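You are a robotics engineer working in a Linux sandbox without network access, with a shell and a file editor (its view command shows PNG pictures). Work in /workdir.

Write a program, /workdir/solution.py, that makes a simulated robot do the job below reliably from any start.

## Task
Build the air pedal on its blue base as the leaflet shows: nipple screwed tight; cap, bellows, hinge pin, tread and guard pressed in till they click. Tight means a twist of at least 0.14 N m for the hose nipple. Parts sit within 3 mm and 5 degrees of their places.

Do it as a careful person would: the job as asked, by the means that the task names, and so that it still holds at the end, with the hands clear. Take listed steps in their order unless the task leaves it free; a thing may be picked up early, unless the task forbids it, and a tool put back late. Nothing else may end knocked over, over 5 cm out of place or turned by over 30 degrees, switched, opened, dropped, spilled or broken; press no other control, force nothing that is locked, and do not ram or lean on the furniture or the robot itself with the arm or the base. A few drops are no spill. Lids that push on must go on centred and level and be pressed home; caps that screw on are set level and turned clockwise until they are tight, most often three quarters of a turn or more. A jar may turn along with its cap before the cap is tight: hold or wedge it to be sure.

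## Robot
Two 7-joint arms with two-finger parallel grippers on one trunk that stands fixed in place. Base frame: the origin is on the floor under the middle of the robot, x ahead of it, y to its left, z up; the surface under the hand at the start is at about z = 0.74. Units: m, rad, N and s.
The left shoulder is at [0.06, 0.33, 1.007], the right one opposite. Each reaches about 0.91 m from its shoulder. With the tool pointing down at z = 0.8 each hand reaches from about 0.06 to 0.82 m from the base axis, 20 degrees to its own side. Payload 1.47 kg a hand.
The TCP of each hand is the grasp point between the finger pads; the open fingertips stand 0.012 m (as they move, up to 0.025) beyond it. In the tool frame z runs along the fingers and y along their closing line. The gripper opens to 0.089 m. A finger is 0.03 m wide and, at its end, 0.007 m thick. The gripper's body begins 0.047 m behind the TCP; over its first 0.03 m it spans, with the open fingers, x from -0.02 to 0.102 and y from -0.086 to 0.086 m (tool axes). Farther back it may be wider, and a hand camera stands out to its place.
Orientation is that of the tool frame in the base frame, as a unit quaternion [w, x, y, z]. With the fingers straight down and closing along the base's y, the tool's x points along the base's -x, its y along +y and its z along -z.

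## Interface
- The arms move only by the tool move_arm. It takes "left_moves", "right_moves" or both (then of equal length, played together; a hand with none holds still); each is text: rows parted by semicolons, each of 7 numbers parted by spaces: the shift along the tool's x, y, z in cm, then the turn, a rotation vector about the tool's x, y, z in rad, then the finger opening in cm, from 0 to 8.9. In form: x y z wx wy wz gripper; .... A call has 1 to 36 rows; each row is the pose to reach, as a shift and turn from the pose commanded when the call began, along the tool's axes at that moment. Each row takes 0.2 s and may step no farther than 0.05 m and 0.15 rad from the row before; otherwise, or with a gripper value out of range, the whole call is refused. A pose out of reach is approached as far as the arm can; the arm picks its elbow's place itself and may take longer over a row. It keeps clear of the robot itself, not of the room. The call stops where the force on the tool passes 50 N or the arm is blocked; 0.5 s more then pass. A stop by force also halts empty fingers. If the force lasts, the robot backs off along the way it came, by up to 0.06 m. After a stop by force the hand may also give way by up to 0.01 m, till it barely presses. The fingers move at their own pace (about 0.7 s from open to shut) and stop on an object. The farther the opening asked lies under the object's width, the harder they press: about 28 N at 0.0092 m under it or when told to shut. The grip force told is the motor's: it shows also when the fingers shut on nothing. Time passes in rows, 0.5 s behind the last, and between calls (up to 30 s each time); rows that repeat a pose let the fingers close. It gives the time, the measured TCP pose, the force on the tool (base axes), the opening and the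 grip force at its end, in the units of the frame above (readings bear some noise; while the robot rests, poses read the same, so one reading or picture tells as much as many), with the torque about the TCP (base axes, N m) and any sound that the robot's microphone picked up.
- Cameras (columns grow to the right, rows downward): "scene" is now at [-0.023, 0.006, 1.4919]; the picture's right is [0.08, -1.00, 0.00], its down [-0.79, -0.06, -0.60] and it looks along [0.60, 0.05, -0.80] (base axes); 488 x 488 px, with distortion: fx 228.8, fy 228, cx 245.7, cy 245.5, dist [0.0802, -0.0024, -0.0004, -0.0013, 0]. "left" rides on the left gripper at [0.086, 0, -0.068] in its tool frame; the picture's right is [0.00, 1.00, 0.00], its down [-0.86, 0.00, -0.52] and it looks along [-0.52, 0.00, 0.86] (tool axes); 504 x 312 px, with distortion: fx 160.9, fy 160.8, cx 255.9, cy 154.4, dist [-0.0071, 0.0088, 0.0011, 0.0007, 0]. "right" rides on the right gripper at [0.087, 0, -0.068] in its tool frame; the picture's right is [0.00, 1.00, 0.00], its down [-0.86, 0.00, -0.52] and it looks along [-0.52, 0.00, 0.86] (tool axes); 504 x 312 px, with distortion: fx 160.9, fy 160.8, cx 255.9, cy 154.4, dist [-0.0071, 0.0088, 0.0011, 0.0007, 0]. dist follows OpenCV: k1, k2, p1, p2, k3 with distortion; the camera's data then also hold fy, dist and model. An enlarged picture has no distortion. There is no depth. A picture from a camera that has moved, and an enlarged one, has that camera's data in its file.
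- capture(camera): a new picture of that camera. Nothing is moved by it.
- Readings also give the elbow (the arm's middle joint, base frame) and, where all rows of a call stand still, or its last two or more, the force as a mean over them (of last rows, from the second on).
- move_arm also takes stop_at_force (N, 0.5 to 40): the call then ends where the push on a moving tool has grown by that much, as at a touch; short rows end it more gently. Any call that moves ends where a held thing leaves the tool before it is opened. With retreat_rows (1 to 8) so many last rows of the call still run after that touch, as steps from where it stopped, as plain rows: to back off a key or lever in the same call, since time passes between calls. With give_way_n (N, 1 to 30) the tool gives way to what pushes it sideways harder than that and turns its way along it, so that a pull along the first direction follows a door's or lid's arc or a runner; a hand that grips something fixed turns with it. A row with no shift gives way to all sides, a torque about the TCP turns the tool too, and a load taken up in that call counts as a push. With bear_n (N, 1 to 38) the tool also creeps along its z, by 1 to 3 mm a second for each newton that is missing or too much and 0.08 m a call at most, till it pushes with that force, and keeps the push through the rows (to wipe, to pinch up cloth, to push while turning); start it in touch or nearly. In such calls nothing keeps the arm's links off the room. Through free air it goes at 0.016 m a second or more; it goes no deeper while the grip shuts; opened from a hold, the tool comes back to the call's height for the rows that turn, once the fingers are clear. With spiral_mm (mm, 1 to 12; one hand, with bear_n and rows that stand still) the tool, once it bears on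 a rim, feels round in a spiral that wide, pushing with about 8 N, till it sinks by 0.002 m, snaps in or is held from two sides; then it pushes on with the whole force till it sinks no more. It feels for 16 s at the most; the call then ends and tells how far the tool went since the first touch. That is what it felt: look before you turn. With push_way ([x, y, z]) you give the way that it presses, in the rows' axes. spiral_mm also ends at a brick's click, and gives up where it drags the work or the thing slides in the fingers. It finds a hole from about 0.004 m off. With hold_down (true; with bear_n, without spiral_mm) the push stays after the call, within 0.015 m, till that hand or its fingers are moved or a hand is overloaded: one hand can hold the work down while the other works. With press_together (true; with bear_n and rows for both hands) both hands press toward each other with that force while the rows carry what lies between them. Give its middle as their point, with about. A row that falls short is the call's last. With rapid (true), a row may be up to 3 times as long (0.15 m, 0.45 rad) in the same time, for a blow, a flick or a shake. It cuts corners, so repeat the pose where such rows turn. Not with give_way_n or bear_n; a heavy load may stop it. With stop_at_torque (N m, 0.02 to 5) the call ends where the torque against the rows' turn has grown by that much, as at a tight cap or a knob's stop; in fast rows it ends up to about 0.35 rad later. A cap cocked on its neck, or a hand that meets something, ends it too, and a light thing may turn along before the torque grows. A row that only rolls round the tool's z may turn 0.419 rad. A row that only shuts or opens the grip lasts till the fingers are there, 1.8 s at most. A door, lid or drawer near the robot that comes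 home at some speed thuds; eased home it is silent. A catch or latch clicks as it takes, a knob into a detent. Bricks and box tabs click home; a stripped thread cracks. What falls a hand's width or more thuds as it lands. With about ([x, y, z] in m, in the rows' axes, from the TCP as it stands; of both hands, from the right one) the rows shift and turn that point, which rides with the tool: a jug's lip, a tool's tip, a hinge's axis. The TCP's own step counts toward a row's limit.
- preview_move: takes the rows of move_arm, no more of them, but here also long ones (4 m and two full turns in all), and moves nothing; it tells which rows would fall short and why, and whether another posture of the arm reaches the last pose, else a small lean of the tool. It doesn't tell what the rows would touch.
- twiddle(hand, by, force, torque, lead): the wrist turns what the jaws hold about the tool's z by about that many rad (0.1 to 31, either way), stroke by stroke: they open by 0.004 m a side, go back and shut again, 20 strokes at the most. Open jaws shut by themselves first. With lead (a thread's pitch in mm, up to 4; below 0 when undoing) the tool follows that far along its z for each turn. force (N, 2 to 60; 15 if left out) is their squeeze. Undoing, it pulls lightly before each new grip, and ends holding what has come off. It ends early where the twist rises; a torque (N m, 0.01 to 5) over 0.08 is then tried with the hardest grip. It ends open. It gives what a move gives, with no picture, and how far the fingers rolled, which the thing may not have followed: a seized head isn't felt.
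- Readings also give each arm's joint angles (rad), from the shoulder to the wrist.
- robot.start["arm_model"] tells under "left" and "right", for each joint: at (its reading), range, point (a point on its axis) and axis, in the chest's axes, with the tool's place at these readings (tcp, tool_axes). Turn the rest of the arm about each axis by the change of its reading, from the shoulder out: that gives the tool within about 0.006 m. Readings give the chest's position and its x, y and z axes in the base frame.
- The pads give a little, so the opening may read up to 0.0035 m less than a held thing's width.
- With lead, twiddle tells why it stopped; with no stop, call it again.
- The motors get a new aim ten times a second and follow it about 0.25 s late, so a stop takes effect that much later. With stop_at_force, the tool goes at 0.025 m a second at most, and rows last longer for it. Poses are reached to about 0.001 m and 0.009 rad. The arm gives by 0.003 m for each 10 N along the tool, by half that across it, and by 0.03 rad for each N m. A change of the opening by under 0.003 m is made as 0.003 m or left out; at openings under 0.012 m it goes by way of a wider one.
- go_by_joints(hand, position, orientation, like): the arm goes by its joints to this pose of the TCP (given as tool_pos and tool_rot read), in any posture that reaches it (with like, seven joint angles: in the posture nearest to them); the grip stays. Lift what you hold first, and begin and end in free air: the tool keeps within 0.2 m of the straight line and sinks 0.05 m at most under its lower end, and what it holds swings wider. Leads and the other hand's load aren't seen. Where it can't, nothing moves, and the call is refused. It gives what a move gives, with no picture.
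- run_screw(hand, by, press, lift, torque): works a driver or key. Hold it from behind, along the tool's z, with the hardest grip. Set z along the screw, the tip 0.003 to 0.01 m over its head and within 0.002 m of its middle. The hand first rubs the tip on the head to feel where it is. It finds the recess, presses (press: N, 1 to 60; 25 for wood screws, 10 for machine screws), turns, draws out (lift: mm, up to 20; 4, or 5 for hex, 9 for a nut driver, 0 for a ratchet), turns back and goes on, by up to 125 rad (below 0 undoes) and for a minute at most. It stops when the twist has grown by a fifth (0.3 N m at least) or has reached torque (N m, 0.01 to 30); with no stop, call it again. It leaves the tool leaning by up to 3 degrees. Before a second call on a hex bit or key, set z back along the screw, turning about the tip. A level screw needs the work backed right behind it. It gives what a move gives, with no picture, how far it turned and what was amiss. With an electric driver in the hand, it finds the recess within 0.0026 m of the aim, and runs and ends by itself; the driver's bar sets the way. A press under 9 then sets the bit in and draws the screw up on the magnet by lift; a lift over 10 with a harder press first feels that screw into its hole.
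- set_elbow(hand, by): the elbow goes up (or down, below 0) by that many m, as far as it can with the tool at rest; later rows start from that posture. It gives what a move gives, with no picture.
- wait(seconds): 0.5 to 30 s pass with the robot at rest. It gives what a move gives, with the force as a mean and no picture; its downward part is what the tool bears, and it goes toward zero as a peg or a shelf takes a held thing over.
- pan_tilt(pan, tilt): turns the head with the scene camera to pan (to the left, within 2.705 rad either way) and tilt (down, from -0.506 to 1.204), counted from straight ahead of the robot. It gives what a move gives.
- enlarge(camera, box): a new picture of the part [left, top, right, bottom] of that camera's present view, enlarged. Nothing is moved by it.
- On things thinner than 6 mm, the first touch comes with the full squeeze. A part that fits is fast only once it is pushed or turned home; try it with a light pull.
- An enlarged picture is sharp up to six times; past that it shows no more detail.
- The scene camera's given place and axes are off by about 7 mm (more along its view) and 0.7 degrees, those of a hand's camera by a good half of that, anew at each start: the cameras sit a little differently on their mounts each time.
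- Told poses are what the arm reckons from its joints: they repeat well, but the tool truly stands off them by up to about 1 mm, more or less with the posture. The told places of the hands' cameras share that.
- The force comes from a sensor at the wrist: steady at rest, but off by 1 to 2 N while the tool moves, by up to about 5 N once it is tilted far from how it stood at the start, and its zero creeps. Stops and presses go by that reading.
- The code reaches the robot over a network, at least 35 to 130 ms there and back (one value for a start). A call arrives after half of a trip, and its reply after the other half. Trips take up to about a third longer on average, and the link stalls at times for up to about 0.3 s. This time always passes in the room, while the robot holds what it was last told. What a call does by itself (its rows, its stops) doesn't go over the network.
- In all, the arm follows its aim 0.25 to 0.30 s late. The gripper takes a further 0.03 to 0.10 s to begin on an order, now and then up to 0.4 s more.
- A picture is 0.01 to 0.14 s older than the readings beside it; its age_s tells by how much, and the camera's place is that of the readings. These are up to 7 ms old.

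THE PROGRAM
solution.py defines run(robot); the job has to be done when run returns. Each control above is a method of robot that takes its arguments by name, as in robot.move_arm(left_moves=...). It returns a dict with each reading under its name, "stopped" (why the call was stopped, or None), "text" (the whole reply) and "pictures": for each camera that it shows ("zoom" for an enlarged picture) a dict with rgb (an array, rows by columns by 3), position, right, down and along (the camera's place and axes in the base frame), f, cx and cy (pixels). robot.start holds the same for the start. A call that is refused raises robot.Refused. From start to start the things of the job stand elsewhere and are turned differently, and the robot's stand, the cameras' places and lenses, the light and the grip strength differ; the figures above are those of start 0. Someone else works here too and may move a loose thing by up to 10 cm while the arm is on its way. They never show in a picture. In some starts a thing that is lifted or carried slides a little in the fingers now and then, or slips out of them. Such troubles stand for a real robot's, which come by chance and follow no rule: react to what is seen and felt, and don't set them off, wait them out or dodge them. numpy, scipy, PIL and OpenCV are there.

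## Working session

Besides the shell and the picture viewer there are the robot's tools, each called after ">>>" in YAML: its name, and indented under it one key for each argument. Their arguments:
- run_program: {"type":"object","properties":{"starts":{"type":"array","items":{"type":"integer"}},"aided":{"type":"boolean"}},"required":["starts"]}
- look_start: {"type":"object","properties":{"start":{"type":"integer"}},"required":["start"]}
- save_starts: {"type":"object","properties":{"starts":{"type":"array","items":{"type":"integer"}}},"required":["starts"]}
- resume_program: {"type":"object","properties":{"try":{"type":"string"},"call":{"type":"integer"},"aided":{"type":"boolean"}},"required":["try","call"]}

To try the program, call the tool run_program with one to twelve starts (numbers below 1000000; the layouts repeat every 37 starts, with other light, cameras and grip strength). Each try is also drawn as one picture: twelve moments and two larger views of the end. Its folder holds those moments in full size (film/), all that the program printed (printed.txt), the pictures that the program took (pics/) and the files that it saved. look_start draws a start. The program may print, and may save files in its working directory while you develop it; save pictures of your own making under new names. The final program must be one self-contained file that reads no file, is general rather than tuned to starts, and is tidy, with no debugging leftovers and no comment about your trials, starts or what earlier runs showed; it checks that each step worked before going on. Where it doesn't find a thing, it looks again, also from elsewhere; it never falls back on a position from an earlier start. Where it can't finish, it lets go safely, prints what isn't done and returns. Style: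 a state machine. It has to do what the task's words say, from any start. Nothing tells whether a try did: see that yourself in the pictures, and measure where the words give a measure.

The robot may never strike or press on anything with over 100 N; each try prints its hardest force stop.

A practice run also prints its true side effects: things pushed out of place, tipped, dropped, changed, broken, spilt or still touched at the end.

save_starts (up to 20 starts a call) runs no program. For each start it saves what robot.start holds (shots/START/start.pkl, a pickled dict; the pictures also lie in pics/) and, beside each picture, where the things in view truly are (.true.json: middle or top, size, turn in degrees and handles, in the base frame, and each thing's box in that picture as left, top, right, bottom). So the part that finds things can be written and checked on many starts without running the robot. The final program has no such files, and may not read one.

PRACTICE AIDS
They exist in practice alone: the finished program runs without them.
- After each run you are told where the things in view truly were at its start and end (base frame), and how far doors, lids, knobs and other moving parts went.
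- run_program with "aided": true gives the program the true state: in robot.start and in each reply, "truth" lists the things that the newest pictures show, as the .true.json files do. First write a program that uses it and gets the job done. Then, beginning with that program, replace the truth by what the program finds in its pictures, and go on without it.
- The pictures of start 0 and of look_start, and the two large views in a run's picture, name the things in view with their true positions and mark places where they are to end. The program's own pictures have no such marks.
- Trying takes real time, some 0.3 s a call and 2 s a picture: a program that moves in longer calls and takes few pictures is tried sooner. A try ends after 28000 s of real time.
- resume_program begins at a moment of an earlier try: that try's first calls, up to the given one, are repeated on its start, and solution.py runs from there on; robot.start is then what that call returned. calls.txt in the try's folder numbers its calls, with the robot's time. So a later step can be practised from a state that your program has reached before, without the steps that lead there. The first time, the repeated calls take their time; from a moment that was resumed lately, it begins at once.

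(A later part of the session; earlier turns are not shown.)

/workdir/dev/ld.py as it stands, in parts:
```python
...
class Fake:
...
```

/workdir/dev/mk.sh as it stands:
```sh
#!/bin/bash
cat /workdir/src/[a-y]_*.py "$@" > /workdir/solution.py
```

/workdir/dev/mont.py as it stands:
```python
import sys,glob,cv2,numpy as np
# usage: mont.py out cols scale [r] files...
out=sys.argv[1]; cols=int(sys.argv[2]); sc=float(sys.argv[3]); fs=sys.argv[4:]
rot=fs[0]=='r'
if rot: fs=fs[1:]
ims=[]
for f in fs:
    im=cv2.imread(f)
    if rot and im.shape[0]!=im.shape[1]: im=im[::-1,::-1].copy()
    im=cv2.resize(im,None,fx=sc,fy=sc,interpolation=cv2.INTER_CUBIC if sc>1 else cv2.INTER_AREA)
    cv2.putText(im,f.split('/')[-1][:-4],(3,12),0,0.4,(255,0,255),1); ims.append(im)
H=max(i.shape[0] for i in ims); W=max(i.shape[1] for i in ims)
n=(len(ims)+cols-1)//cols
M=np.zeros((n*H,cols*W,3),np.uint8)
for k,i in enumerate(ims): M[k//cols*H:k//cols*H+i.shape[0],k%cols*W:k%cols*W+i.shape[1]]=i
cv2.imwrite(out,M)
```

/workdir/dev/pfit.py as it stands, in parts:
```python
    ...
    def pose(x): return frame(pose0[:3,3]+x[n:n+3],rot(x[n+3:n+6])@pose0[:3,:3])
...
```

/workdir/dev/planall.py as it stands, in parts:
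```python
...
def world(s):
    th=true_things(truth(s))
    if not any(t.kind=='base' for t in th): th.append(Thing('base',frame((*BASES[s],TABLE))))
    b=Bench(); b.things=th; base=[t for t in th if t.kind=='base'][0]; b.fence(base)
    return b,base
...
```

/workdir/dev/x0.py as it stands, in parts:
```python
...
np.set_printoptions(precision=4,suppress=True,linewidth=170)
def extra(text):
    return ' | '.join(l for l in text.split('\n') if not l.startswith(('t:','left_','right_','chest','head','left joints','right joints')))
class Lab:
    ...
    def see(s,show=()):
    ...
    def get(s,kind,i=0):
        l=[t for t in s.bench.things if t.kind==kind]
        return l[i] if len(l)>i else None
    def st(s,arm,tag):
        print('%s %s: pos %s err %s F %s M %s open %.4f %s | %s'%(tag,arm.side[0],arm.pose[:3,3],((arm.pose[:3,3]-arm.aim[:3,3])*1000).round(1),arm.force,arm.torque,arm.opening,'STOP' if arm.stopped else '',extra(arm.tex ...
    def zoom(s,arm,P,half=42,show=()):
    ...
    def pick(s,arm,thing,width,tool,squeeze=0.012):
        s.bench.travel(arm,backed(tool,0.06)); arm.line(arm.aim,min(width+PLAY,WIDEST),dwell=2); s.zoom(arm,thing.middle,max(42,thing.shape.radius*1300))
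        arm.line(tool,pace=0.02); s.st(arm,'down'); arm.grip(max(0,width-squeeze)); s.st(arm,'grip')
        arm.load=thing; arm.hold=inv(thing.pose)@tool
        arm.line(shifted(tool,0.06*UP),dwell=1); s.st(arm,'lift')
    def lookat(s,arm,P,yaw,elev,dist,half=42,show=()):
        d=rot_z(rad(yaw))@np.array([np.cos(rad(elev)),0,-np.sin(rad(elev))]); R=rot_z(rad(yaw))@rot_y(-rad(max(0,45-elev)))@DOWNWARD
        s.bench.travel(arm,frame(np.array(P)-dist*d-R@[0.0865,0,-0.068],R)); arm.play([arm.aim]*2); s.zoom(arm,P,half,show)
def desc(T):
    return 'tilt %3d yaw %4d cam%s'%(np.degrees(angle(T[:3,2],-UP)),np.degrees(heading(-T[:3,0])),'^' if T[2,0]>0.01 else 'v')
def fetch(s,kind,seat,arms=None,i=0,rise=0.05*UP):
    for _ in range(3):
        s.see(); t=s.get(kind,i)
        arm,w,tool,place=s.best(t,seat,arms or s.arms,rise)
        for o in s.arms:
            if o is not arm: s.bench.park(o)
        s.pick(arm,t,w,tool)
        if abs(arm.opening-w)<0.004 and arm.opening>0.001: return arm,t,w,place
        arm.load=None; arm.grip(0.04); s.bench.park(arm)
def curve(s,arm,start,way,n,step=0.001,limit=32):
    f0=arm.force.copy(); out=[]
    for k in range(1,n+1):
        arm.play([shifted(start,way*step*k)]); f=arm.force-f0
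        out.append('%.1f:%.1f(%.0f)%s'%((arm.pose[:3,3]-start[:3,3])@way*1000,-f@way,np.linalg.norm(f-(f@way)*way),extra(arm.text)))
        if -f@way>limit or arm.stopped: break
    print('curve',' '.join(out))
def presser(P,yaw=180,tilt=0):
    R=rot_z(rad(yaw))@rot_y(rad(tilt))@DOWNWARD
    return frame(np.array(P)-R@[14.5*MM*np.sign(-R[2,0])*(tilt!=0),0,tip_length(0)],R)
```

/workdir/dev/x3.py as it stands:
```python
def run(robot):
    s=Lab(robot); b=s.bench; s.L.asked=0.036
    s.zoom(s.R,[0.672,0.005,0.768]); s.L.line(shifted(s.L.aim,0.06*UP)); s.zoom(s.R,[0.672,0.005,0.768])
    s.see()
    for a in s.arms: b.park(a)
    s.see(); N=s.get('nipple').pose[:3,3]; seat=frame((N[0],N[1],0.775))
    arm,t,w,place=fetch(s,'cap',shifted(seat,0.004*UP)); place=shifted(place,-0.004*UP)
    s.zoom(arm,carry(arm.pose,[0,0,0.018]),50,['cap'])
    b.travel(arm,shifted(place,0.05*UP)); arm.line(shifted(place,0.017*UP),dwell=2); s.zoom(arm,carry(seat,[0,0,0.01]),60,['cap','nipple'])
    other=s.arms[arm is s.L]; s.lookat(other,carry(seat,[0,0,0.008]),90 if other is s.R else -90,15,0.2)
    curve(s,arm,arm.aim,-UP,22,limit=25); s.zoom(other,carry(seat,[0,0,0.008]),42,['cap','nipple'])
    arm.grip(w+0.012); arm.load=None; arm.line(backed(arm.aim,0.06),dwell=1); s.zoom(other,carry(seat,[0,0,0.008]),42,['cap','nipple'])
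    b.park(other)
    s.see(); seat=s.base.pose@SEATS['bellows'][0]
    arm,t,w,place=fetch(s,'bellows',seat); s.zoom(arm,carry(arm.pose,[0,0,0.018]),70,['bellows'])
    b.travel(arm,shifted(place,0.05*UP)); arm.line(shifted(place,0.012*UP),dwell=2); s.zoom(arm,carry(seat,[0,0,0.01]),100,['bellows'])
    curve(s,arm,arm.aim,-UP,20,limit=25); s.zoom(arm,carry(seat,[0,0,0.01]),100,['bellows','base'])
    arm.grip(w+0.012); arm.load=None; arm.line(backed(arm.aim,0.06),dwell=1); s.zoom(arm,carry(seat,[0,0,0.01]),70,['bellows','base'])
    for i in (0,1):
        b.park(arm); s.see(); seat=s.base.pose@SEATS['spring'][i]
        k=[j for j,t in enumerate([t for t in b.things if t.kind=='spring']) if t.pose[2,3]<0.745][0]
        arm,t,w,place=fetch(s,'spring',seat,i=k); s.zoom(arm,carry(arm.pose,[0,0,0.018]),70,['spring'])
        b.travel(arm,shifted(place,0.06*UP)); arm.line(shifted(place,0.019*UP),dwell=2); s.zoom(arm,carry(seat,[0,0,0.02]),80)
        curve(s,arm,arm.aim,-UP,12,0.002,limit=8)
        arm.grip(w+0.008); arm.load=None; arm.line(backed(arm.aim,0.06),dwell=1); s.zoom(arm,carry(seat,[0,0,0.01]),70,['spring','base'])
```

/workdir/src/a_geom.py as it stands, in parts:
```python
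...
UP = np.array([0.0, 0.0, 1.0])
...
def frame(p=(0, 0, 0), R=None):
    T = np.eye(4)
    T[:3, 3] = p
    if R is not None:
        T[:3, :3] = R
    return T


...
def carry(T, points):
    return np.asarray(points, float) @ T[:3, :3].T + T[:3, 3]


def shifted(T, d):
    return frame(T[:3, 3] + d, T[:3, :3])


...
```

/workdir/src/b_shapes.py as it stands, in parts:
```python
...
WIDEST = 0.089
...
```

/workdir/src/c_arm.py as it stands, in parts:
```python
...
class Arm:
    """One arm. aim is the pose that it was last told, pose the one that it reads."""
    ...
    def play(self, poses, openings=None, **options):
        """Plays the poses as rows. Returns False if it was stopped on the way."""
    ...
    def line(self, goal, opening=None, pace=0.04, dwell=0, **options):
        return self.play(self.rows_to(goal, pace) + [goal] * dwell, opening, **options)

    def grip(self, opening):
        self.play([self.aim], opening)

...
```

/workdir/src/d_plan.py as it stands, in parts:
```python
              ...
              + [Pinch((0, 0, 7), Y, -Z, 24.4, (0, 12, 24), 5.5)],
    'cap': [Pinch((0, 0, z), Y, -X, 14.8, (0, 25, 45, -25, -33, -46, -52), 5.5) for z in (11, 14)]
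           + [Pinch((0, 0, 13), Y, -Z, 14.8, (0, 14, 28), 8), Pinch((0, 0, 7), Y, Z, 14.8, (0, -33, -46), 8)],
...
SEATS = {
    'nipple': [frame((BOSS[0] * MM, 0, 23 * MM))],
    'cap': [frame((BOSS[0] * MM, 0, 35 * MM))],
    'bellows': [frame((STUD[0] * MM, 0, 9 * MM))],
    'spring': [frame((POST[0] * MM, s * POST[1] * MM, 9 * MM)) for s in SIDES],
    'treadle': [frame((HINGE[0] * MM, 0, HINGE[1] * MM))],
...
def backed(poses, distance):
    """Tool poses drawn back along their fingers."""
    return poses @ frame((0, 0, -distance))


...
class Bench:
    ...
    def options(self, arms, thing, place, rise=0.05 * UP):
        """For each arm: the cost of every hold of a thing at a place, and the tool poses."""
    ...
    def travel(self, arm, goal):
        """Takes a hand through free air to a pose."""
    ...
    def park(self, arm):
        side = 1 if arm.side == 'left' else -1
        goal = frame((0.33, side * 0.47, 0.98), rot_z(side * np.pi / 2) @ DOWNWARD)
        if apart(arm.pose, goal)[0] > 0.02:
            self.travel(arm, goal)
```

View /tmp/m.png

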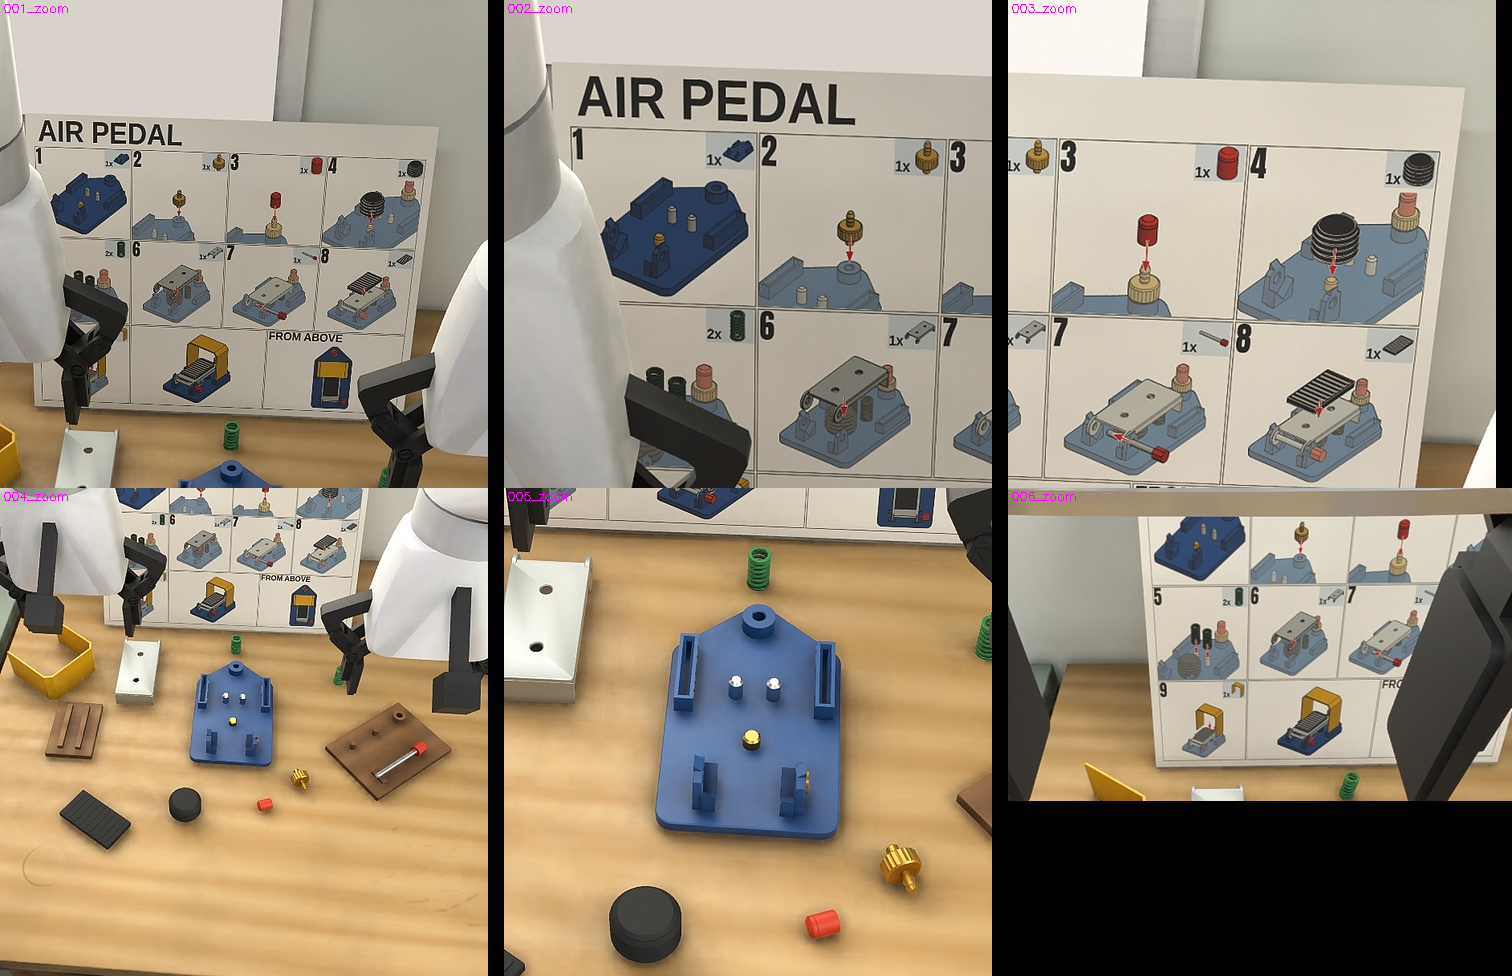

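View /tmp/m2.png

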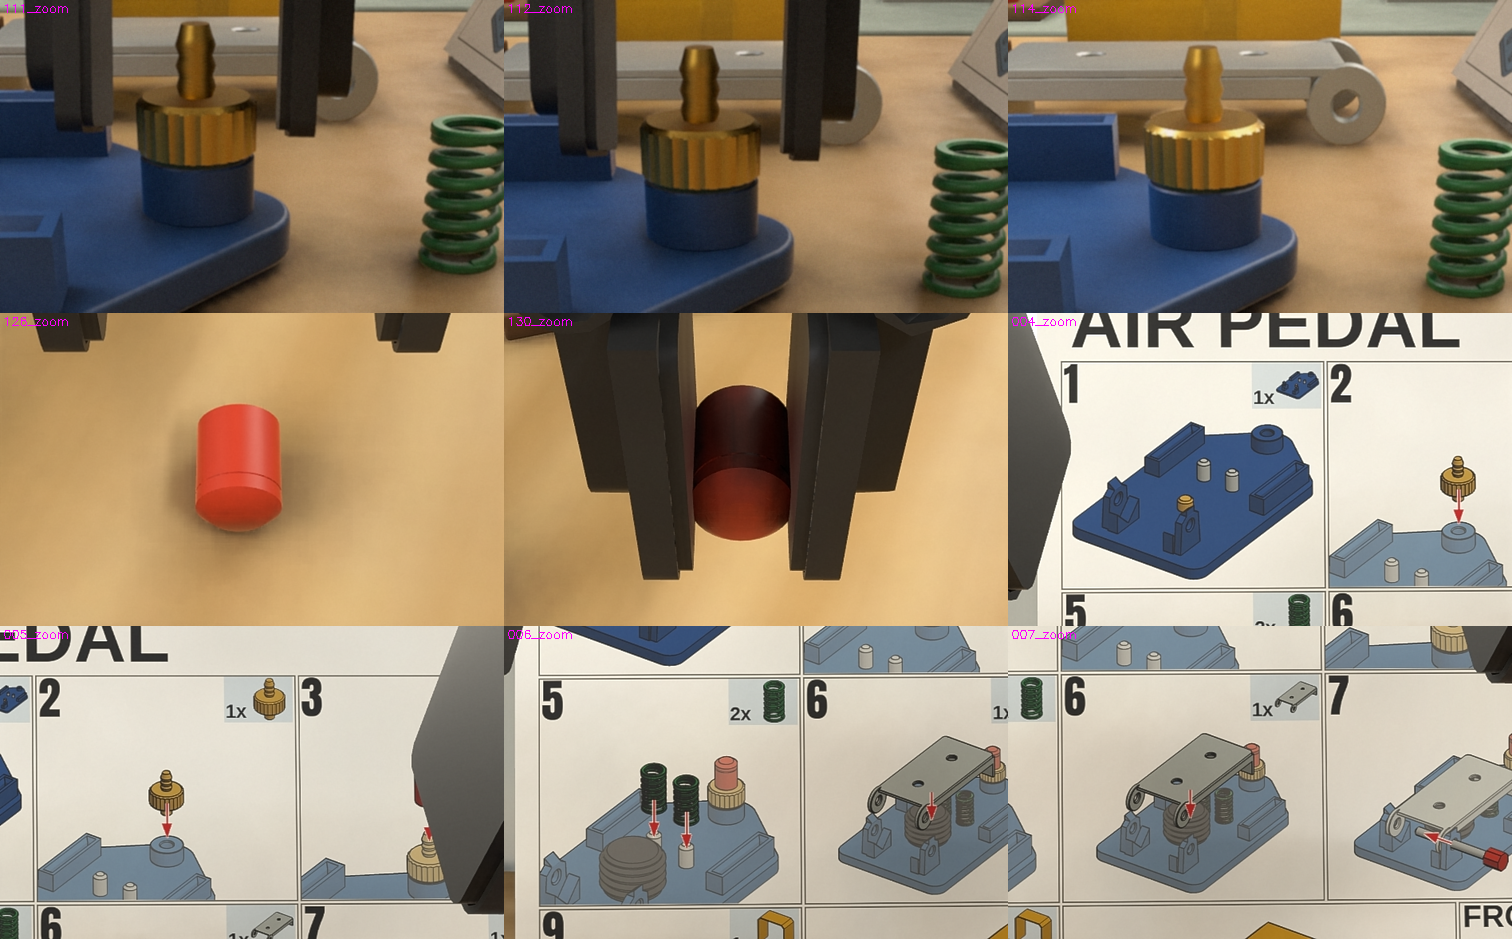

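```bash
cd /workdir; python3 - <<'E'
import re
s=open('src/d_plan.py').read()
s=s.replace("(0, 25, 45, -25, -33, -46, -52), 5.5) for z in (11, 14)]","(0, 25, 45, -25, -36, -44, -52, -60), 5.5) for z in (11, 14, 16)]")
open('src/d_plan.py','w').write(s)
s=open('dev/x3.py').read()
s=s.replace("shifted(seat,0.004*UP)); place=shifted(place,-0.004*UP)","shifted(seat,0.006*UP)); place=shifted(place,-0.006*UP)").replace("curve(s,arm,arm.aim,-UP,22,limit=25)","curve(s,arm,arm.aim,-UP,14,limit=6)")
s=s.replace("    b.park(other)\n","""    arm.grip(0); P=carry(seat,[0,0,0.019]); T=presser(P+0.010*UP,-45 if arm is s.L else 45); b.travel(arm,shifted(T,0.03*UP)); arm.line(T,dwell=2); s.zoom(other,carry(seat,[0,0,0.008]),42)
    curve(s,arm,arm.aim,-UP,24,limit=34); s.zoom(other,carry(seat,[0,0,0.008]),42,['cap','nipple']); arm.line(shifted(arm.aim,0.06*UP),0.04,dwell=1);s.zoom(other,carry(seat,[0,0,0.008]),42,['cap','nipple'])
    b.park(other)
""")
open('dev/x3.py','w').write(s)
E
cat > /tmp/t.py <<'E'
exec(open('/workdir/dev/planall.py').read().split("if __name__")[0])
r=Fake(0); arms=[Arm(r,'left'),Arm(r,'right')]; b,base=world(0)
n=[t for t in b.things if t.kind=='nipple'][0]; n.pose=base.pose@SEATS['nipple'][0]
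c=[t for t in b.things if t.kind=='cap'][0]; seat=shifted(base.pose@SEATS['cap'][0],0.006*UP)
take=b.options(arms,c,c.pose); leave=b.options(arms,c,seat)
for a in arms:
    tot=take[a][0]+leave[a][0]
    for k in np.argsort(tot)[:5]: print(a.side,k,tot[k].round(2),desc(take[a][1][k]),desc(leave[a][1][k]))
E
python3 /tmp/t.py; bash dev/mk.sh dev/truthpose.py dev/x0.py dev/x3.py
```

```text
left 27 1.09 tilt  44 yaw  110 cam^ tilt  46 yaw   44 camv
left 43 1.1 tilt  44 yaw  110 cam^ tilt  46 yaw   44 camv
left 25 1.11 tilt  36 yaw  111 cam^ tilt  54 yaw   44 camv
left 41 1.14 tilt  36 yaw  111 cam^ tilt  54 yaw   44 camv
left 11 1.19 tilt  44 yaw  110 cam^ tilt  46 yaw   44 camv
right 25 1.71 tilt  36 yaw  111 cam^ tilt  54 yaw  -45 camv
right 41 1.74 tilt  36 yaw  111 cam^ tilt  54 yaw  -45 camv
right 2 inf tilt  25 yaw  -69 cam^ tilt 114 yaw -180 cam^
right 0 inf tilt   0 yaw  -69 camv tilt  90 yaw -180 cam^
right 4 inf tilt  45 yaw  -69 cam^ tilt 134 yaw -180 cam^
```

>>> resume_program:
  try: "020_start0"
  call: 87
  aided: true

```text
start 0: the program crashed; ended at 144 s after 22 calls; force stops 0; side effects: fp cap is still touched; picture: runs/022_start0/film.png
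truly, at the start (base frame, m): return spring middle [0.729, 0.003, 0.755], turned -79.0 degrees; return spring middle [0.673, -0.165, 0.755], turned -70.0 degrees; pedal treadle middle [0.663, 0.154, 0.753], turned 91.0 degrees; hose nipple middle [0.471, -0.1, 0.752], turned -156.0 degrees; dust cap middle [0.429, -0.05, 0.747], turned -69.0 degrees; air bellows middle [0.416, 0.058, 0.755], turned -24.0 degrees; hinge pin middle [0.51, -0.241, 0.757], turned -40.0 degrees; ribbed tread middle [0.389, 0.177, 0.746], turned 147.0 degrees; toe guard middle [0.661, 0.289, 0.765], turned -36.0 degrees; tread rest middle [0.54, 0.235, 0.748], turned -90.0 degrees; pedal base middle [0.594, 0.0, 0.763], turned -90.0 degrees; pedal parts board middle [0.54, -0.23, 0.75], turned -51.0 degrees; shaft cap middle [0.532, 0.464, 0.756], turned -90.0 degrees
truly, at the end (base frame, m): return spring middle [0.729, 0.003, 0.755], turned -79.0 degrees; return spring middle [0.673, -0.165, 0.755], turned -70.0 degrees; pedal treadle middle [0.663, 0.154, 0.753], turned 91.0 degrees; hose nipple middle [0.672, 0.005, 0.772], turned 111.0 degrees; dust cap middle [0.671, 0.005, 0.801], turned -136.0 degrees; air bellows middle [0.416, 0.058, 0.755], turned -24.0 degrees; hinge pin middle [0.51, -0.241, 0.757], turned -40.0 degrees; ribbed tread middle [0.389, 0.177, 0.746], turned 147.0 degrees; toe guard middle [0.661, 0.289, 0.765], turned -36.0 degrees; pedal base middle [0.593, 0.003, 0.763], turned -89.0 degrees; leaflet middle [0.871, 0.022, 0.873], turned -89.0 degrees; pedal parts board middle [0.54, -0.23, 0.75], turned -51.0 degrees; green motor wire middle [0.576, -0.509, 0.748]; black motor wire middle [0.598, -0.525, 0.75]; bench motor cord middle [0.751, -0.409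, 0.753]; white motor wire middle [0.619, -0.54, 0.753]
os [ 0.4249 -0.0381  0.7694] err [ 0.7 -0.6 -0.1] F [0.6 0.8 1.2] M [ 0.09  0.09 -0.14] open 0.0329  | 
grip l: pos [ 0.4236 -0.0369  0.7696] err [-0.6  0.6  0.1] F [0.3 0.9 1.4] M [ 0.1   0.08 -0.13] open 0.0148  | 
lift l: pos [ 0.4242 -0.0373  0.8296] err [0.  0.2 0.1] F [0.6 0.8 1.1] M [ 0.09  0.1  -0.15] open 0.0148  | 
  TRUE cap [0.429, -0.05, 0.808] yaw -158.0 tilt 90 [0.8, 0.816]
  TRUE nipple [0.672, 0.005, 0.772] yaw 111.0 tilt 0 [0.754, 0.789]
  TRUE cap [0.671, 0.005, 0.801] yaw -136.0 tilt 0 [0.792, 0.811]
Traceback (most recent call last):
  File "solution.py", line 538, in order
    self.note(control(**arguments))
              ~~~~~~~^^^^^^^^^^^^^
Refused: it found no way there; nothing moved

During handling of the above exception, another exception occurred:

Traceback (most recent call last):
  File "solution.py", line 973, in run
    other=s.arms[arm is s.L]; s.lookat(other,carry(seat,[0,0,0.008]),90 if other is s.R else -90,15,0.2)
                              ~~~~~~~~^^^^^^^^^^^^^^^^^^^^^^^^^^^^^^^^^^^^^^^^^^^^^^^^^^^^^^^^^^^^^^^^^^
  File "solution.py", line 942, in lookat
    s.bench.travel(arm,frame(np.array(P)-dist*d-R@[0.0865,0,-0.068],R)); arm.play([arm.aim]*2); s.zoom(arm,P,half,show)
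    ~~~~~~~~~~~~~~^^^^^^^^^^^^^^^^^^^^^^^^^^^^^^^^^^^^^^^^^^^^^^^^^^^^^
  File "solution.py", line 856, in travel
    if not arm.swing_to(goal if k == len(stages) else arm.chain.forward(posture[None])[0][0], posture):
           ~~~~~~~~~~~~^^^^^^^^^^^^^^^^^^^^^^^^^^^^^^^^^^^^^^^^^^^^^^^^^^^^^^^^^^^^^^^^^^^^^^^^^^^^^^^
  File "solution.py", line 574, in swing_to
    self.order(self.robot.go_by_joints, hand=self.side, position=goal[:3, 3].tolist(),
    ~~~~~~~~~~^^^^^^^^^^^^^^^^^^^^^^^^^^^^^^^^^^^^^^^^^^^^^^^^^^^^^^^^^^^^^^^^^^^^^^^^
  File "solution.py", line 540, in order
    raise Setback('the %s arm refused: %s' % (self.side, refusal))
<run_path>.Setback: the right arm refused: it found no way there; nothing moved
```

```bash
cd /workdir; tail -24 runs/022_start0/calls.txt; ls runs/022_start0/pics; python3 dev/mont.py /tmp/m.png 3 1 r $(ls runs/022_start0/pics/*zoom.png | tail -3)
```

```text
85 116.5 s move_arm
86 117.5 s move_arm
87 117.5 s enlarge
88 117.6 s enlarge
89 118.6 s move_arm
90 118.6 s enlarge
91 118.7 s capture
92 121.2 s go_by_joints
93 123.8 s go_by_joints
94 126.5 s go_by_joints
95 126.6 s capture
96 126.7 s capture
97 130.7 s go_by_joints
98 131.8 s move_arm
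99 131.9 s enlarge
100 133.1 s move_arm
101 134.3 s move_arm
102 135.5 s move_arm
103 135.6 s enlarge
104 139.0 s go_by_joints
105 140.3 s go_by_joints
106 141.5 s move_arm
107 141.6 s enlarge
108 144.4 s go_by_joints
112_zoom.json
112_zoom.png
113_zoom.json
113_zoom.png
115_zoom.json
115_zoom.png
116_scene.json
116_scene.png
121_scene.json
121_scene.png
122_scene.json
122_scene.png
125_zoom.json
125_zoom.png
130_zoom.json
130_zoom.png
135_zoom.json
135_zoom.png
```

View /tmp/m.png

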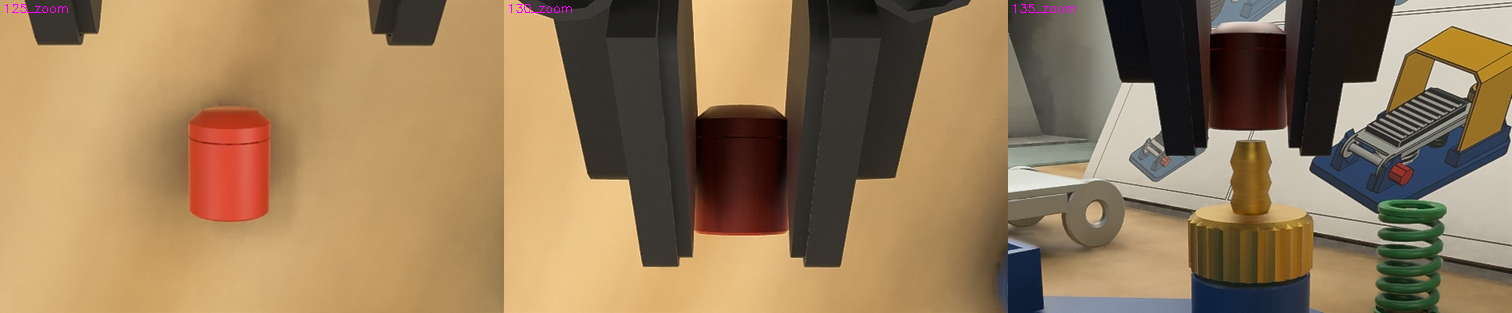

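```bash
cd /workdir; cat > dev/x4.py <<'E'
def run(robot):
    s=Lab(robot); b=s.bench; arm=s.L; w=0.0148; arm.asked=w-0.012; other=s.R
    s.see(); seat=frame((0.672,0.005,0.775))
    curve(s,arm,arm.aim,-UP,13,limit=6); s.zoom(arm,carry(seat,[0,0,0.008]),60,['cap','nipple'])
    arm.grip(w+0.012); arm.load=None; arm.line(backed(arm.aim,0.06),dwell=1); s.zoom(arm,carry(seat,[0,0,0.008]),42,['cap','nipple'])
    arm.grip(0); P=carry(seat,[0,0,0.019]); T=presser(P+0.012*UP,-45); b.travel(arm,shifted(T,0.03*UP)); arm.line(T,dwell=2); s.zoom(arm,carry(seat,[0,0,0.008]),60)
    curve(s,arm,arm.aim,-UP,24,limit=34); s.zoom(arm,carry(seat,[0,0,0.008]),60,['cap','nipple']); arm.line(shifted(arm.aim,0.06*UP),0.04,dwell=1);s.zoom(other,carry(seat,[0,0,0.008]),42,['cap','nipple'])
    b.park(other); b.park(arm)
    s.see(); seat=s.base.pose@SEATS['bellows'][0]
    arm,t,w,place=fetch(s,'bellows',seat); s.zoom(arm,carry(arm.pose,[0,0,0.018]),70,['bellows'])
    b.travel(arm,shifted(place,0.05*UP)); arm.line(shifted(place,0.012*UP),dwell=2); s.zoom(arm,carry(seat,[0,0,0.01]),100,['bellows'])
    curve(s,arm,arm.aim,-UP,20,limit=25); s.zoom(arm,carry(seat,[0,0,0.01]),100,['bellows','base'])
    arm.grip(w+0.012); arm.load=None; arm.line(backed(arm.aim,0.06),dwell=1); s.zoom(arm,carry(seat,[0,0,0.01]),70,['bellows','base'])
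    for i in (0,1):
        b.park(arm); s.see(); seat=s.base.pose@SEATS['spring'][i]
        k=[j for j,t in enumerate([t for t in b.things if t.kind=='spring']) if t.pose[2,3]<0.745][0]
        arm,t,w,place=fetch(s,'spring',seat,i=k); s.zoom(arm,carry(arm.pose,[0,0,0.018]),70,['spring'])
        b.travel(arm,shifted(place,0.06*UP)); arm.line(shifted(place,0.019*UP),dwell=2); s.zoom(arm,carry(seat,[0,0,0.02]),80)
        curve(s,arm,arm.aim,-UP,12,0.002,limit=8)
        arm.grip(w+0.008); arm.load=None; arm.line(backed(arm.aim,0.06),dwell=1); s.zoom(arm,carry(seat,[0,0,0.01]),70,['spring','base'])
E
bash dev/mk.sh dev/truthpose.py dev/x0.py dev/x4.py
```

```text
(no output)
```

>>> resume_program:
  try: "022_start0"
  call: 107
  aided: true

```text
start 0: the program crashed; ended at 251 s after 86 calls; force stops 0; side effects: none; picture: runs/023_start0/film.png
truly, at the start (base frame, m): return spring middle [0.729, 0.003, 0.755], turned -79.0 degrees; return spring middle [0.673, -0.165, 0.755], turned -70.0 degrees; pedal treadle middle [0.663, 0.154, 0.753], turned 91.0 degrees; hose nipple middle [0.471, -0.1, 0.752], turned -156.0 degrees; dust cap middle [0.429, -0.05, 0.747], turned -69.0 degrees; air bellows middle [0.416, 0.058, 0.755], turned -24.0 degrees; hinge pin middle [0.51, -0.241, 0.757], turned -40.0 degrees; ribbed tread middle [0.389, 0.177, 0.746], turned 147.0 degrees; toe guard middle [0.661, 0.289, 0.765], turned -36.0 degrees; tread rest middle [0.54, 0.235, 0.748], turned -90.0 degrees; pedal base middle [0.594, 0.0, 0.763], turned -90.0 degrees; pedal parts board middle [0.54, -0.23, 0.75], turned -51.0 degrees; shaft cap middle [0.532, 0.464, 0.756], turned -90.0 degrees
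truly, at the end (base frame, m): return spring middle [0.729, 0.003, 0.755], turned -79.0 degrees; return spring middle [0.673, -0.165, 0.755], turned -70.0 degrees; pedal treadle middle [0.663, 0.154, 0.753], turned 91.0 degrees; hose nipple middle [0.672, 0.005, 0.772], turned 111.0 degrees; dust cap middle [0.672, 0.005, 0.785], turned -137.0 degrees; air bellows middle [0.398, 0.066, 0.761], turned 160.0 degrees; hinge pin middle [0.51, -0.241, 0.757], turned -40.0 degrees; ribbed tread middle [0.389, 0.177, 0.746], turned 147.0 degrees; toe guard middle [0.661, 0.289, 0.765], turned -36.0 degrees; belt pulley middle [0.403, 0.505, 0.749], turned -90.0 degrees; carbon brush middle [0.47, 0.541, 0.756], turned -95.0 degrees; cooling fan middle [0.405, 0.6, 0.746], turned -90.0 degrees; bearing board middle [0.5, 0.545, 0.75], turned -90.0 degrees; shaft cap middle [0.532, 0.464, 0.756], turned -90.0 degrees; carbon brush middle [0.47, 0.614, 0.756], turned -85.0 degrees; shaft collar middle [0.532, 0.518, 0.756], turned -90.0 degrees
UE cap [0.672, 0.005, 0.788] yaw -136.0 tilt 0 [0.778, 0.797]
  TRUE nipple [0.672, 0.005, 0.772] yaw 111.0 tilt 0 [0.754, 0.789]
  TRUE cap [0.672, 0.005, 0.786] yaw -137.0 tilt 0 [0.776, 0.795]
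curve 1.3:0.1(0) 2.3:0.5(0) 3.3:0.1(0) 4.2:0.1(0) 5.4:0.1(0) 6.5:0.1(0) 7.3:0.3(0) 8.5:0.2(0) 9.5:0.3(0) 10.4:0.3(0) 10.6:1.3(0) 10.6:2.5(0) 10.7:4.0(1) 10.7:5.2(1) 10.7:6.3(2) 10.8:7.2(2) 10.8:8.4(1) 11.9:10.1(3)heard: snap 12.0:10.9(5) 12.0:11.3(4) 12.0:12.9(5) 12.0:14.0(5) 12.1:15.4(7) 12.1:16.4(6)
  TRUE nipple [0.672, 0.005, 0.772] yaw 111.0 tilt 0 [0.754, 0.789]
  TRUE cap [0.672, 0.005, 0.785] yaw -137.0 tilt 1 [0.775, 0.794]
  TRUE nipple [0.672, 0.005, 0.772] yaw 111.0 tilt 0 [0.754, 0.789]
  TRUE cap [0.672, 0.005, 0.785] yaw -137.0 tilt 0 [0.775, 0.794]
plan bellows left 0 0.06773862265610787 tilt   0 yaw  -90 camv | tilt   0 yaw -179 camv
down l: pos [0.416  0.0579 0.7697] err [ 0.  -0.1 -0.2] F [-0.1 -0.1  0.2] M [ 0.   -0.01  0.  ] open 0.0622  | 
grip l: pos [0.4158 0.0577 0.7701] err [-0.2 -0.3  0.2] F [-0.5  0.   0.6] M [ 0.02 -0.01  0.01] open 0.0352  | 
lift l: pos [0.4154 0.0582 0.8301] err [-0.6  0.2  0.2] F [-0.2  0.  -0.4] M [ 0.01 -0.02  0.  ] open 0.0352  | 
plan bellows left 0 0.06773862264055877 tilt   0 yaw  -90 camv | tilt   0 yaw -179 camv
down l: pos [0.3664 0.0392 0.7695] err [ 0.4  0.2 -0.4] F [ 0.1 -0.2 -0.4] M [0.02 0.02 0.  ] open 0.0614  | 
grip l: pos [0.3659 0.0391 0.77  ] err [-0.1  0.1  0.1] F [0.3 0.2 0.4] M [-0.03 -0.03  0.  ] open 0.0352  | 
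lift l: pos [0.366  0.0393 0.8301] err [0.  0.3 0.2] F [-0.1  0.1 -0.5] M [-0.02  0.    0.  ] open 0.0352  | 
plan bellows left 0 0.06773862264055877 tilt   0 yaw  -90 camv | tilt   0 yaw -179 camv
down l: pos [0.3662 0.0389 0.7696] err [ 0.2 -0.1 -0.3] F [-0.1  0.3 -0.1] M [-0.05 -0.01  0.01] open 0.0614  | 
grip l: pos [0.366  0.039  0.7695] err [ 0.   0.  -0.4] F [-0.2  0.1 -0.1] M [-0.03 -0.01  0.02] open 0.0348  | 
lift l: pos [0.3657 0.0387 0.8301] err [-0.3 -0.3  0.2] F [-0.1 -0.1 -0.4] M [ 0.01 -0.03  0.01] open 0.0352  | 
Traceback (most recent call last):
  File "solution.py", line 973, in run
    arm,t,w,place=fetch(s,'bellows',seat); s.zoom(arm,carry(arm.pose,[0,0,0.018]),70,['bellows'])
    ^^^^^^^^^^^^^
TypeError: cannot unpack non-iterable NoneType object
```

```bash
cd /workdir; cat runs/023_start0/printed.txt | cut -c1-900;  python3 dev/mont.py /tmp/m.png 4 0.75 r $(ls runs/023_start0/pics/*zoom.png | tail -16)
```

```text
curve 1.4:0.0(0) 2.4:-0.2(0) 3.6:-0.1(0) 4.8:-0.1(0) 5.6:-0.5(0) 6.1:-0.1(0) 7.2:0.1(0) 8.4:0.3(0) 9.3:0.0(0) 10.5:-0.1(0) 11.2:0.3(0) 11.6:-0.2(0) 13.5:0.0(0)
  TRUE nipple [0.672, 0.005, 0.772] yaw 111.0 tilt 0 [0.754, 0.789]
  TRUE cap [0.672, 0.005, 0.788] yaw -136.0 tilt 0 [0.778, 0.797]
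  TRUE nipple [0.672, 0.005, 0.772] yaw 111.0 tilt 0 [0.754, 0.789]
  TRUE cap [0.672, 0.005, 0.786] yaw -137.0 tilt 0 [0.776, 0.795]
curve 1.3:0.1(0) 2.3:0.5(0) 3.3:0.1(0) 4.2:0.1(0) 5.4:0.1(0) 6.5:0.1(0) 7.3:0.3(0) 8.5:0.2(0) 9.5:0.3(0) 10.4:0.3(0) 10.6:1.3(0) 10.6:2.5(0) 10.7:4.0(1) 10.7:5.2(1) 10.7:6.3(2) 10.8:7.2(2) 10.8:8.4(1) 11.9:10.1(3)heard: snap 12.0:10.9(5) 12.0:11.3(4) 12.0:12.9(5) 12.0:14.0(5) 12.1:15.4(7) 12.1:16.4(6)
  TRUE nipple [0.672, 0.005, 0.772] yaw 111.0 tilt 0 [0.754, 0.789]
  TRUE cap [0.672, 0.005, 0.785] yaw -137.0 tilt 1 [0.775, 0.794]
  TRUE nipple [0.672, 0.005, 0.772] yaw 111.0 tilt 0 [0.754, 0.789]
  TRUE cap [0.672, 0.005, 0.785] yaw -137.0 tilt 0 [0.775, 0.794]
plan bellows left 0 0.06773862265610787 tilt   0 yaw  -90 camv | tilt   0 yaw -179 camv
down l: pos [0.416  0.0579 0.7697] err [ 0.  -0.1 -0.2] F [-0.1 -0.1  0.2] M [ 0.   -0.01  0.  ] open 0.0622  | 
grip l: pos [0.4158 0.0577 0.7701] err [-0.2 -0.3  0.2] F [-0.5  0.   0.6] M [ 0.02 -0.01  0.01] open 0.0352  | 
lift l: pos [0.4154 0.0582 0.8301] err [-0.6  0.2  0.2] F [-0.2  0.  -0.4] M [ 0.01 -0.02  0.  ] open 0.0352  | 
plan bellows left 0 0.06773862264055877 tilt   0 yaw  -90 camv | tilt   0 yaw -179 camv
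down l: pos [0.3664 0.0392 0.7695] err [ 0.4  0.2 -0.4] F [ 0.1 -0.2 -0.4] M [0.02 0.02 0.  ] open 0.0614  | 
grip l: pos [0.3659 0.0391 0.77  ] err [-0.1  0.1  0.1] F [0.3 0.2 0.4] M [-0.03 -0.03  0.  ] open 0.0352  | 
lift l: pos [0.366  0.0393 0.8301] err [0.  0.3 0.2] F [-0.1  0.1 -0.5] M [-0.02  0.    0.  ] open 0.0352  | 
plan bellows left 0 0.06773862264055877 tilt   0 yaw  -90 camv | tilt   0 yaw -179 camv
down l: pos [0.3662 0.0389 0.7696] err [ 0.2 -0.1 -0.3] F [-0.1  0.3 -0.1] M [-0.05 -0.01  0.01] open 0.0614  | 
grip l: pos [0.366  0.039  0.7695] err [ 0.   0.  -0.4] F [-0.2  0.1 -0.1] M [-0.03 -0.01  0.02] open 0.0348  | 
lift l: pos [0.3657 0.0387 0.8301] err [-0.3 -0.3  0.2] F [-0.1 -0.1 -0.4] M [ 0.01 -0.03  0.01] open 0.0352  | 
Traceback (most recent call last):
  File "solution.py", line 973, in run
    arm,t,w,place=fetch(s,'bellows',seat); s.zoom(arm,carry(arm.pose,[0,0,0.018]),70,['bellows'])
    ^^^^^^^^^^^^^
TypeError: cannot unpack non-iterable NoneType object
```

View /tmp/m.png

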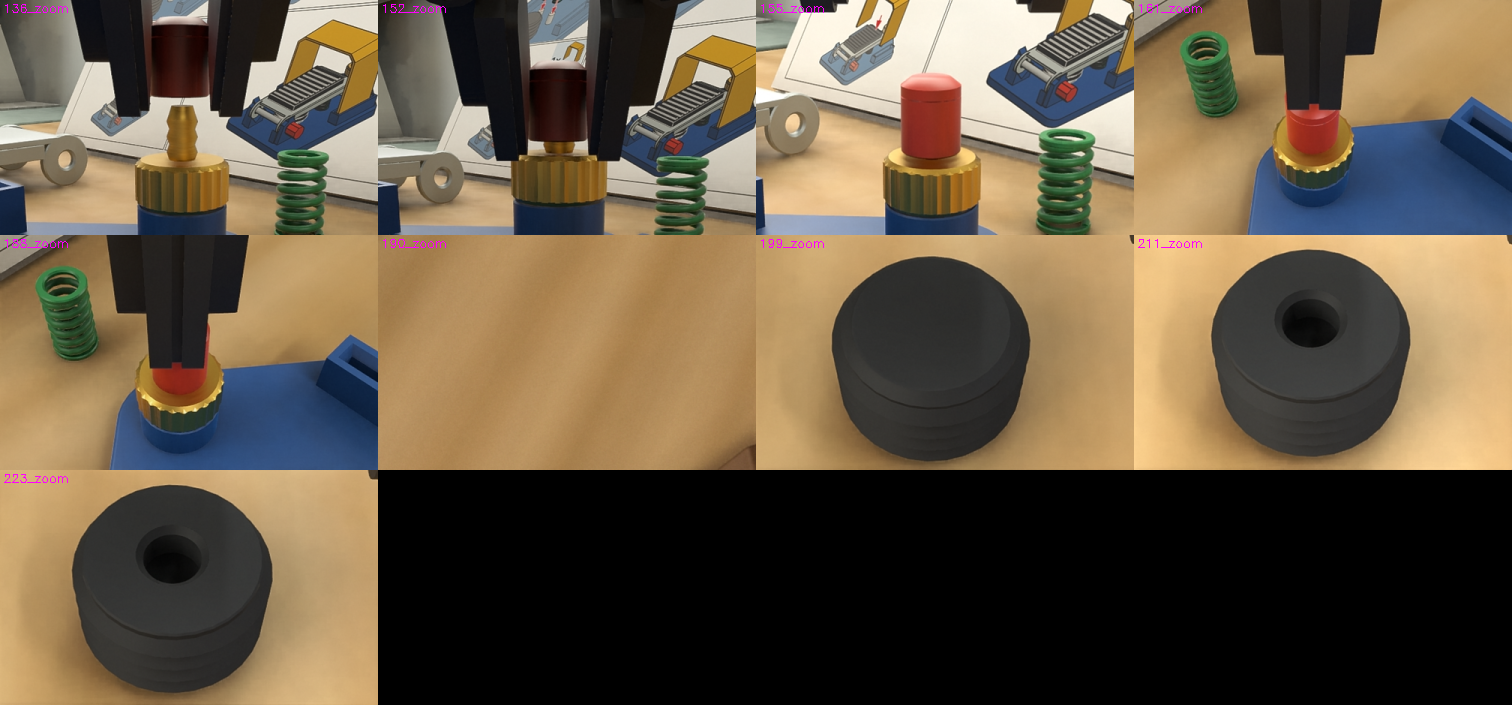

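```bash
cd /workdir; grep -n -B3 -A3 capture runs/023_start0/calls.txt | sed -n '/14[0-9] /,$p' | tail -50 | tr '\n' ';'; python3 - <<'E'
s=open('dev/x0.py').read()
s=s.replace("s.pick(arm,t,w,tool)","s.pick(arm,t,w,tool,SQ.get(kind,0.012))").replace("if abs(arm.opening-w)<0.004 and arm.opening>0.001","if arm.opening>arm.asked+0.001")
s=s.replace("def extra(text)","SQ={'bellows':0.007,'spring':0.007}\ndef extra(text)")
s=s.replace("print('%s %s: pos %s err %s F %s M %s open %.4f %s | %s'%(tag,arm.side[0],arm.pose[:3,3],((arm.pose[:3,3]-arm.aim[:3,3])*1000).round(1),arm.force,arm.torque,arm.opening,","print('%s %s: pos %s err %s F %s open %.4f %s %s | %s'%(tag,arm.side[0],arm.pose[:3,3],((arm.pose[:3,3]-arm.aim[:3,3])*1000).round(1),arm.force,arm.opening,[l.split(':')[1] for l in arm.text.split('\\n') if l.startswith(arm.side+'_grasp')],")
open('dev/x0.py','w').write(s)
E
```

```text
(no output)
```

```bash
cd /workdir; sed -n '148,172p' runs/023_start0/calls.txt | tr '\n' ';'
```

```text
148 177.6 s move_arm;149 178.4 s move_arm;150 179.2 s move_arm;151 180.0 s move_arm;152 180.8 s move_arm;153 181.6 s move_arm;154 182.4 s move_arm;155 182.5 s enlarge;156 183.7 s move_arm;157 183.7 s enlarge;158 187.2 s go_by_joints;159 190.8 s go_by_joints;160 190.9 s capture;161 190.9 s capture;162 194.8 s go_by_joints;163 198.0 s go_by_joints;164 199.4 s move_arm;165 199.4 s enlarge;166 200.6 s move_arm;167 201.8 s move_arm;168 203.1 s move_arm;169 204.1 s move_arm;170 207.3 s go_by_joints;171 210.5 s go_by_joints;172 210.5 s capture;
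```

```bash
cd /workdir; cat > dev/x5.py <<'E'
def run(robot):
    s=Lab(robot); b=s.bench; s.L.asked=0.04; s.R.asked=WIDEST
    s.see(); seat=s.base.pose@SEATS['bellows'][0]
    arm,t,w,place=fetch(s,'bellows',seat); s.zoom(arm,carry(arm.pose,[0,0,0.018]),90,['bellows'])
    b.travel(arm,shifted(place,0.05*UP)); arm.line(shifted(place,0.012*UP),dwell=2); s.zoom(arm,carry(seat,[0,0,0.01]),100,['bellows'])
    curve(s,arm,arm.aim,-UP,18,limit=5); s.zoom(arm,carry(seat,[0,0,0.01]),100,['bellows','base'])
    arm.grip(w+0.012); arm.load=None; arm.line(backed(arm.aim,0.06),dwell=1); s.zoom(arm,carry(seat,[0,0,0.01]),70,['bellows','base'])
    arm.grip(0.012); P=carry(seat,[0,0,0.029]); T=presser(P+0.006*UP,-45); b.travel(arm,shifted(T,0.03*UP)); arm.line(T,dwell=2); s.zoom(arm,carry(seat,[0,0,0.02]),70)
    for f in (6,10,14,18,22):
        arm.play([arm.aim]*8,bear_n=f); s.st(arm,'bear %d'%f)
        if 'snap' in arm.text: break
    s.zoom(arm,carry(seat,[0,0,0.02]),70,['bellows','base']); arm.line(shifted(arm.aim,0.06*UP),0.04,dwell=1)
    for i in (0,1):
        b.park(arm); s.see(); seat=s.base.pose@SEATS['spring'][i]
        k=[j for j,t in enumerate([t for t in b.things if t.kind=='spring']) if t.pose[2,3]<0.745][0]
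        arm,t,w,place=fetch(s,'spring',seat,i=k); s.zoom(arm,carry(arm.pose,[0,0,0.018]),70,['spring'])
        b.travel(arm,shifted(place,0.06*UP)); arm.line(shifted(place,0.019*UP),dwell=2); s.zoom(arm,carry(seat,[0,0,0.02]),80)
        curve(s,arm,arm.aim,-UP,12,0.002,limit=4)
        arm.grip(w+0.008); arm.load=None; arm.line(backed(arm.aim,0.06),dwell=1); s.zoom(arm,carry(seat,[0,0,0.01]),70,['spring','base'])
    b.park(arm); s.see(); seat=s.base.pose@SEATS['treadle'][0]
    arm,t,w,place=fetch(s,'treadle',shifted(seat,0.002*UP)); place=shifted(place,-0.002*UP); s.zoom(arm,carry(arm.pose,[0,0,0.018]),160,['treadle'])
    b.travel(arm,shifted(place,0.06*UP)); arm.line(shifted(place,0.02*UP),dwell=2); s.zoom(arm,carry(seat,[0.03,0,0]),160)
    curve(s,arm,arm.aim,-UP,14,0.002,limit=4); s.zoom(arm,carry(seat,[0.03,0,0]),160,['treadle'])
    arm.grip(w+0.012); arm.load=None; arm.line(backed(arm.aim,0.06),dwell=1); s.zoom(arm,carry(seat,[0.03,0,0]),120,['treadle','base'])
    b.park(arm); s.lookat(s.R,carry(seat,[0.0,0,0]),90,10,0.2,60); s.zoom(s.R,carry(seat,[0.06,0,0]),90)
E
bash dev/mk.sh dev/truthpose.py dev/x0.py dev/x5.py
```

```text
(no output)
```

>>> resume_program:
  try: "023_start0"
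  call: 160
  aided: true

```text
start 0: the program crashed; ended at 191 s after 1 calls; force stops 0; side effects: none; picture: runs/024_start0/film.png
truly, at the start (base frame, m): return spring middle [0.729, 0.003, 0.755], turned -79.0 degrees; return spring middle [0.673, -0.165, 0.755], turned -70.0 degrees; pedal treadle middle [0.663, 0.154, 0.753], turned 91.0 degrees; hose nipple middle [0.471, -0.1, 0.752], turned -156.0 degrees; dust cap middle [0.429, -0.05, 0.747], turned -69.0 degrees; air bellows middle [0.416, 0.058, 0.755], turned -24.0 degrees; hinge pin middle [0.51, -0.241, 0.757], turned -40.0 degrees; ribbed tread middle [0.389, 0.177, 0.746], turned 147.0 degrees; toe guard middle [0.661, 0.289, 0.765], turned -36.0 degrees; tread rest middle [0.54, 0.235, 0.748], turned -90.0 degrees; pedal base middle [0.594, 0.0, 0.763], turned -90.0 degrees; pedal parts board middle [0.54, -0.23, 0.75], turned -51.0 degrees; shaft cap middle [0.532, 0.464, 0.756], turned -90.0 degrees
truly, at the end (base frame, m): return spring middle [0.729, 0.003, 0.755], turned -79.0 degrees; return spring middle [0.673, -0.165, 0.755], turned -70.0 degrees; pedal treadle middle [0.663, 0.154, 0.753], turned 91.0 degrees; hose nipple middle [0.672, 0.005, 0.772], turned 111.0 degrees; dust cap middle [0.672, 0.005, 0.785], turned -137.0 degrees; air bellows middle [0.416, 0.058, 0.755], turned -24.0 degrees; hinge pin middle [0.51, -0.241, 0.757], turned -40.0 degrees; ribbed tread middle [0.389, 0.177, 0.746], turned 147.0 degrees; toe guard middle [0.661, 0.289, 0.765], turned -36.0 degrees; belt pulley middle [0.403, 0.505, 0.749], turned -90.0 degrees; carbon brush middle [0.47, 0.541, 0.756], turned -95.0 degrees; cooling fan middle [0.405, 0.6,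 0.746], turned -90.0 degrees; bearing board middle [0.5, 0.545, 0.75], turned -90.0 degrees; shaft cap middle [0.532, 0.464, 0.756], turned -90.0 degrees; carbon brush middle [0.47, 0.614, 0.756], turned -85.0 degrees; shaft collar middle [0.532, 0.518, 0.756], turned -90.0 degrees
Traceback (most recent call last):
  File "solution.py", line 967, in run
    s.see(); seat=s.base.pose@SEATS['bellows'][0]
                  ^^^^^^^^^^^
AttributeError: 'NoneType' object has no attribute 'pose'
```

```bash
cd /workdir; cat runs/024_start0/printed.txt | cut -c1-500 | head -42;  python3 dev/mont.py /tmp/m.png 5 0.6 r $(ls runs/024_start0/pics/*zoom.png | tail -25)
```

```text
Traceback (most recent call last):
  File "solution.py", line 967, in run
    s.see(); seat=s.base.pose@SEATS['bellows'][0]
                  ^^^^^^^^^^^
AttributeError: 'NoneType' object has no attribute 'pose'ls: cannot access 'runs/024_start0/pics/*zoom.png': No such file or directory
Traceback (most recent call last):
  File "/workdir/dev/mont.py", line 12, in <module>
    H=max(i.shape[0] for i in ims); W=max(i.shape[1] for i in ims)
ValueError: max() iterable argument is empty
```

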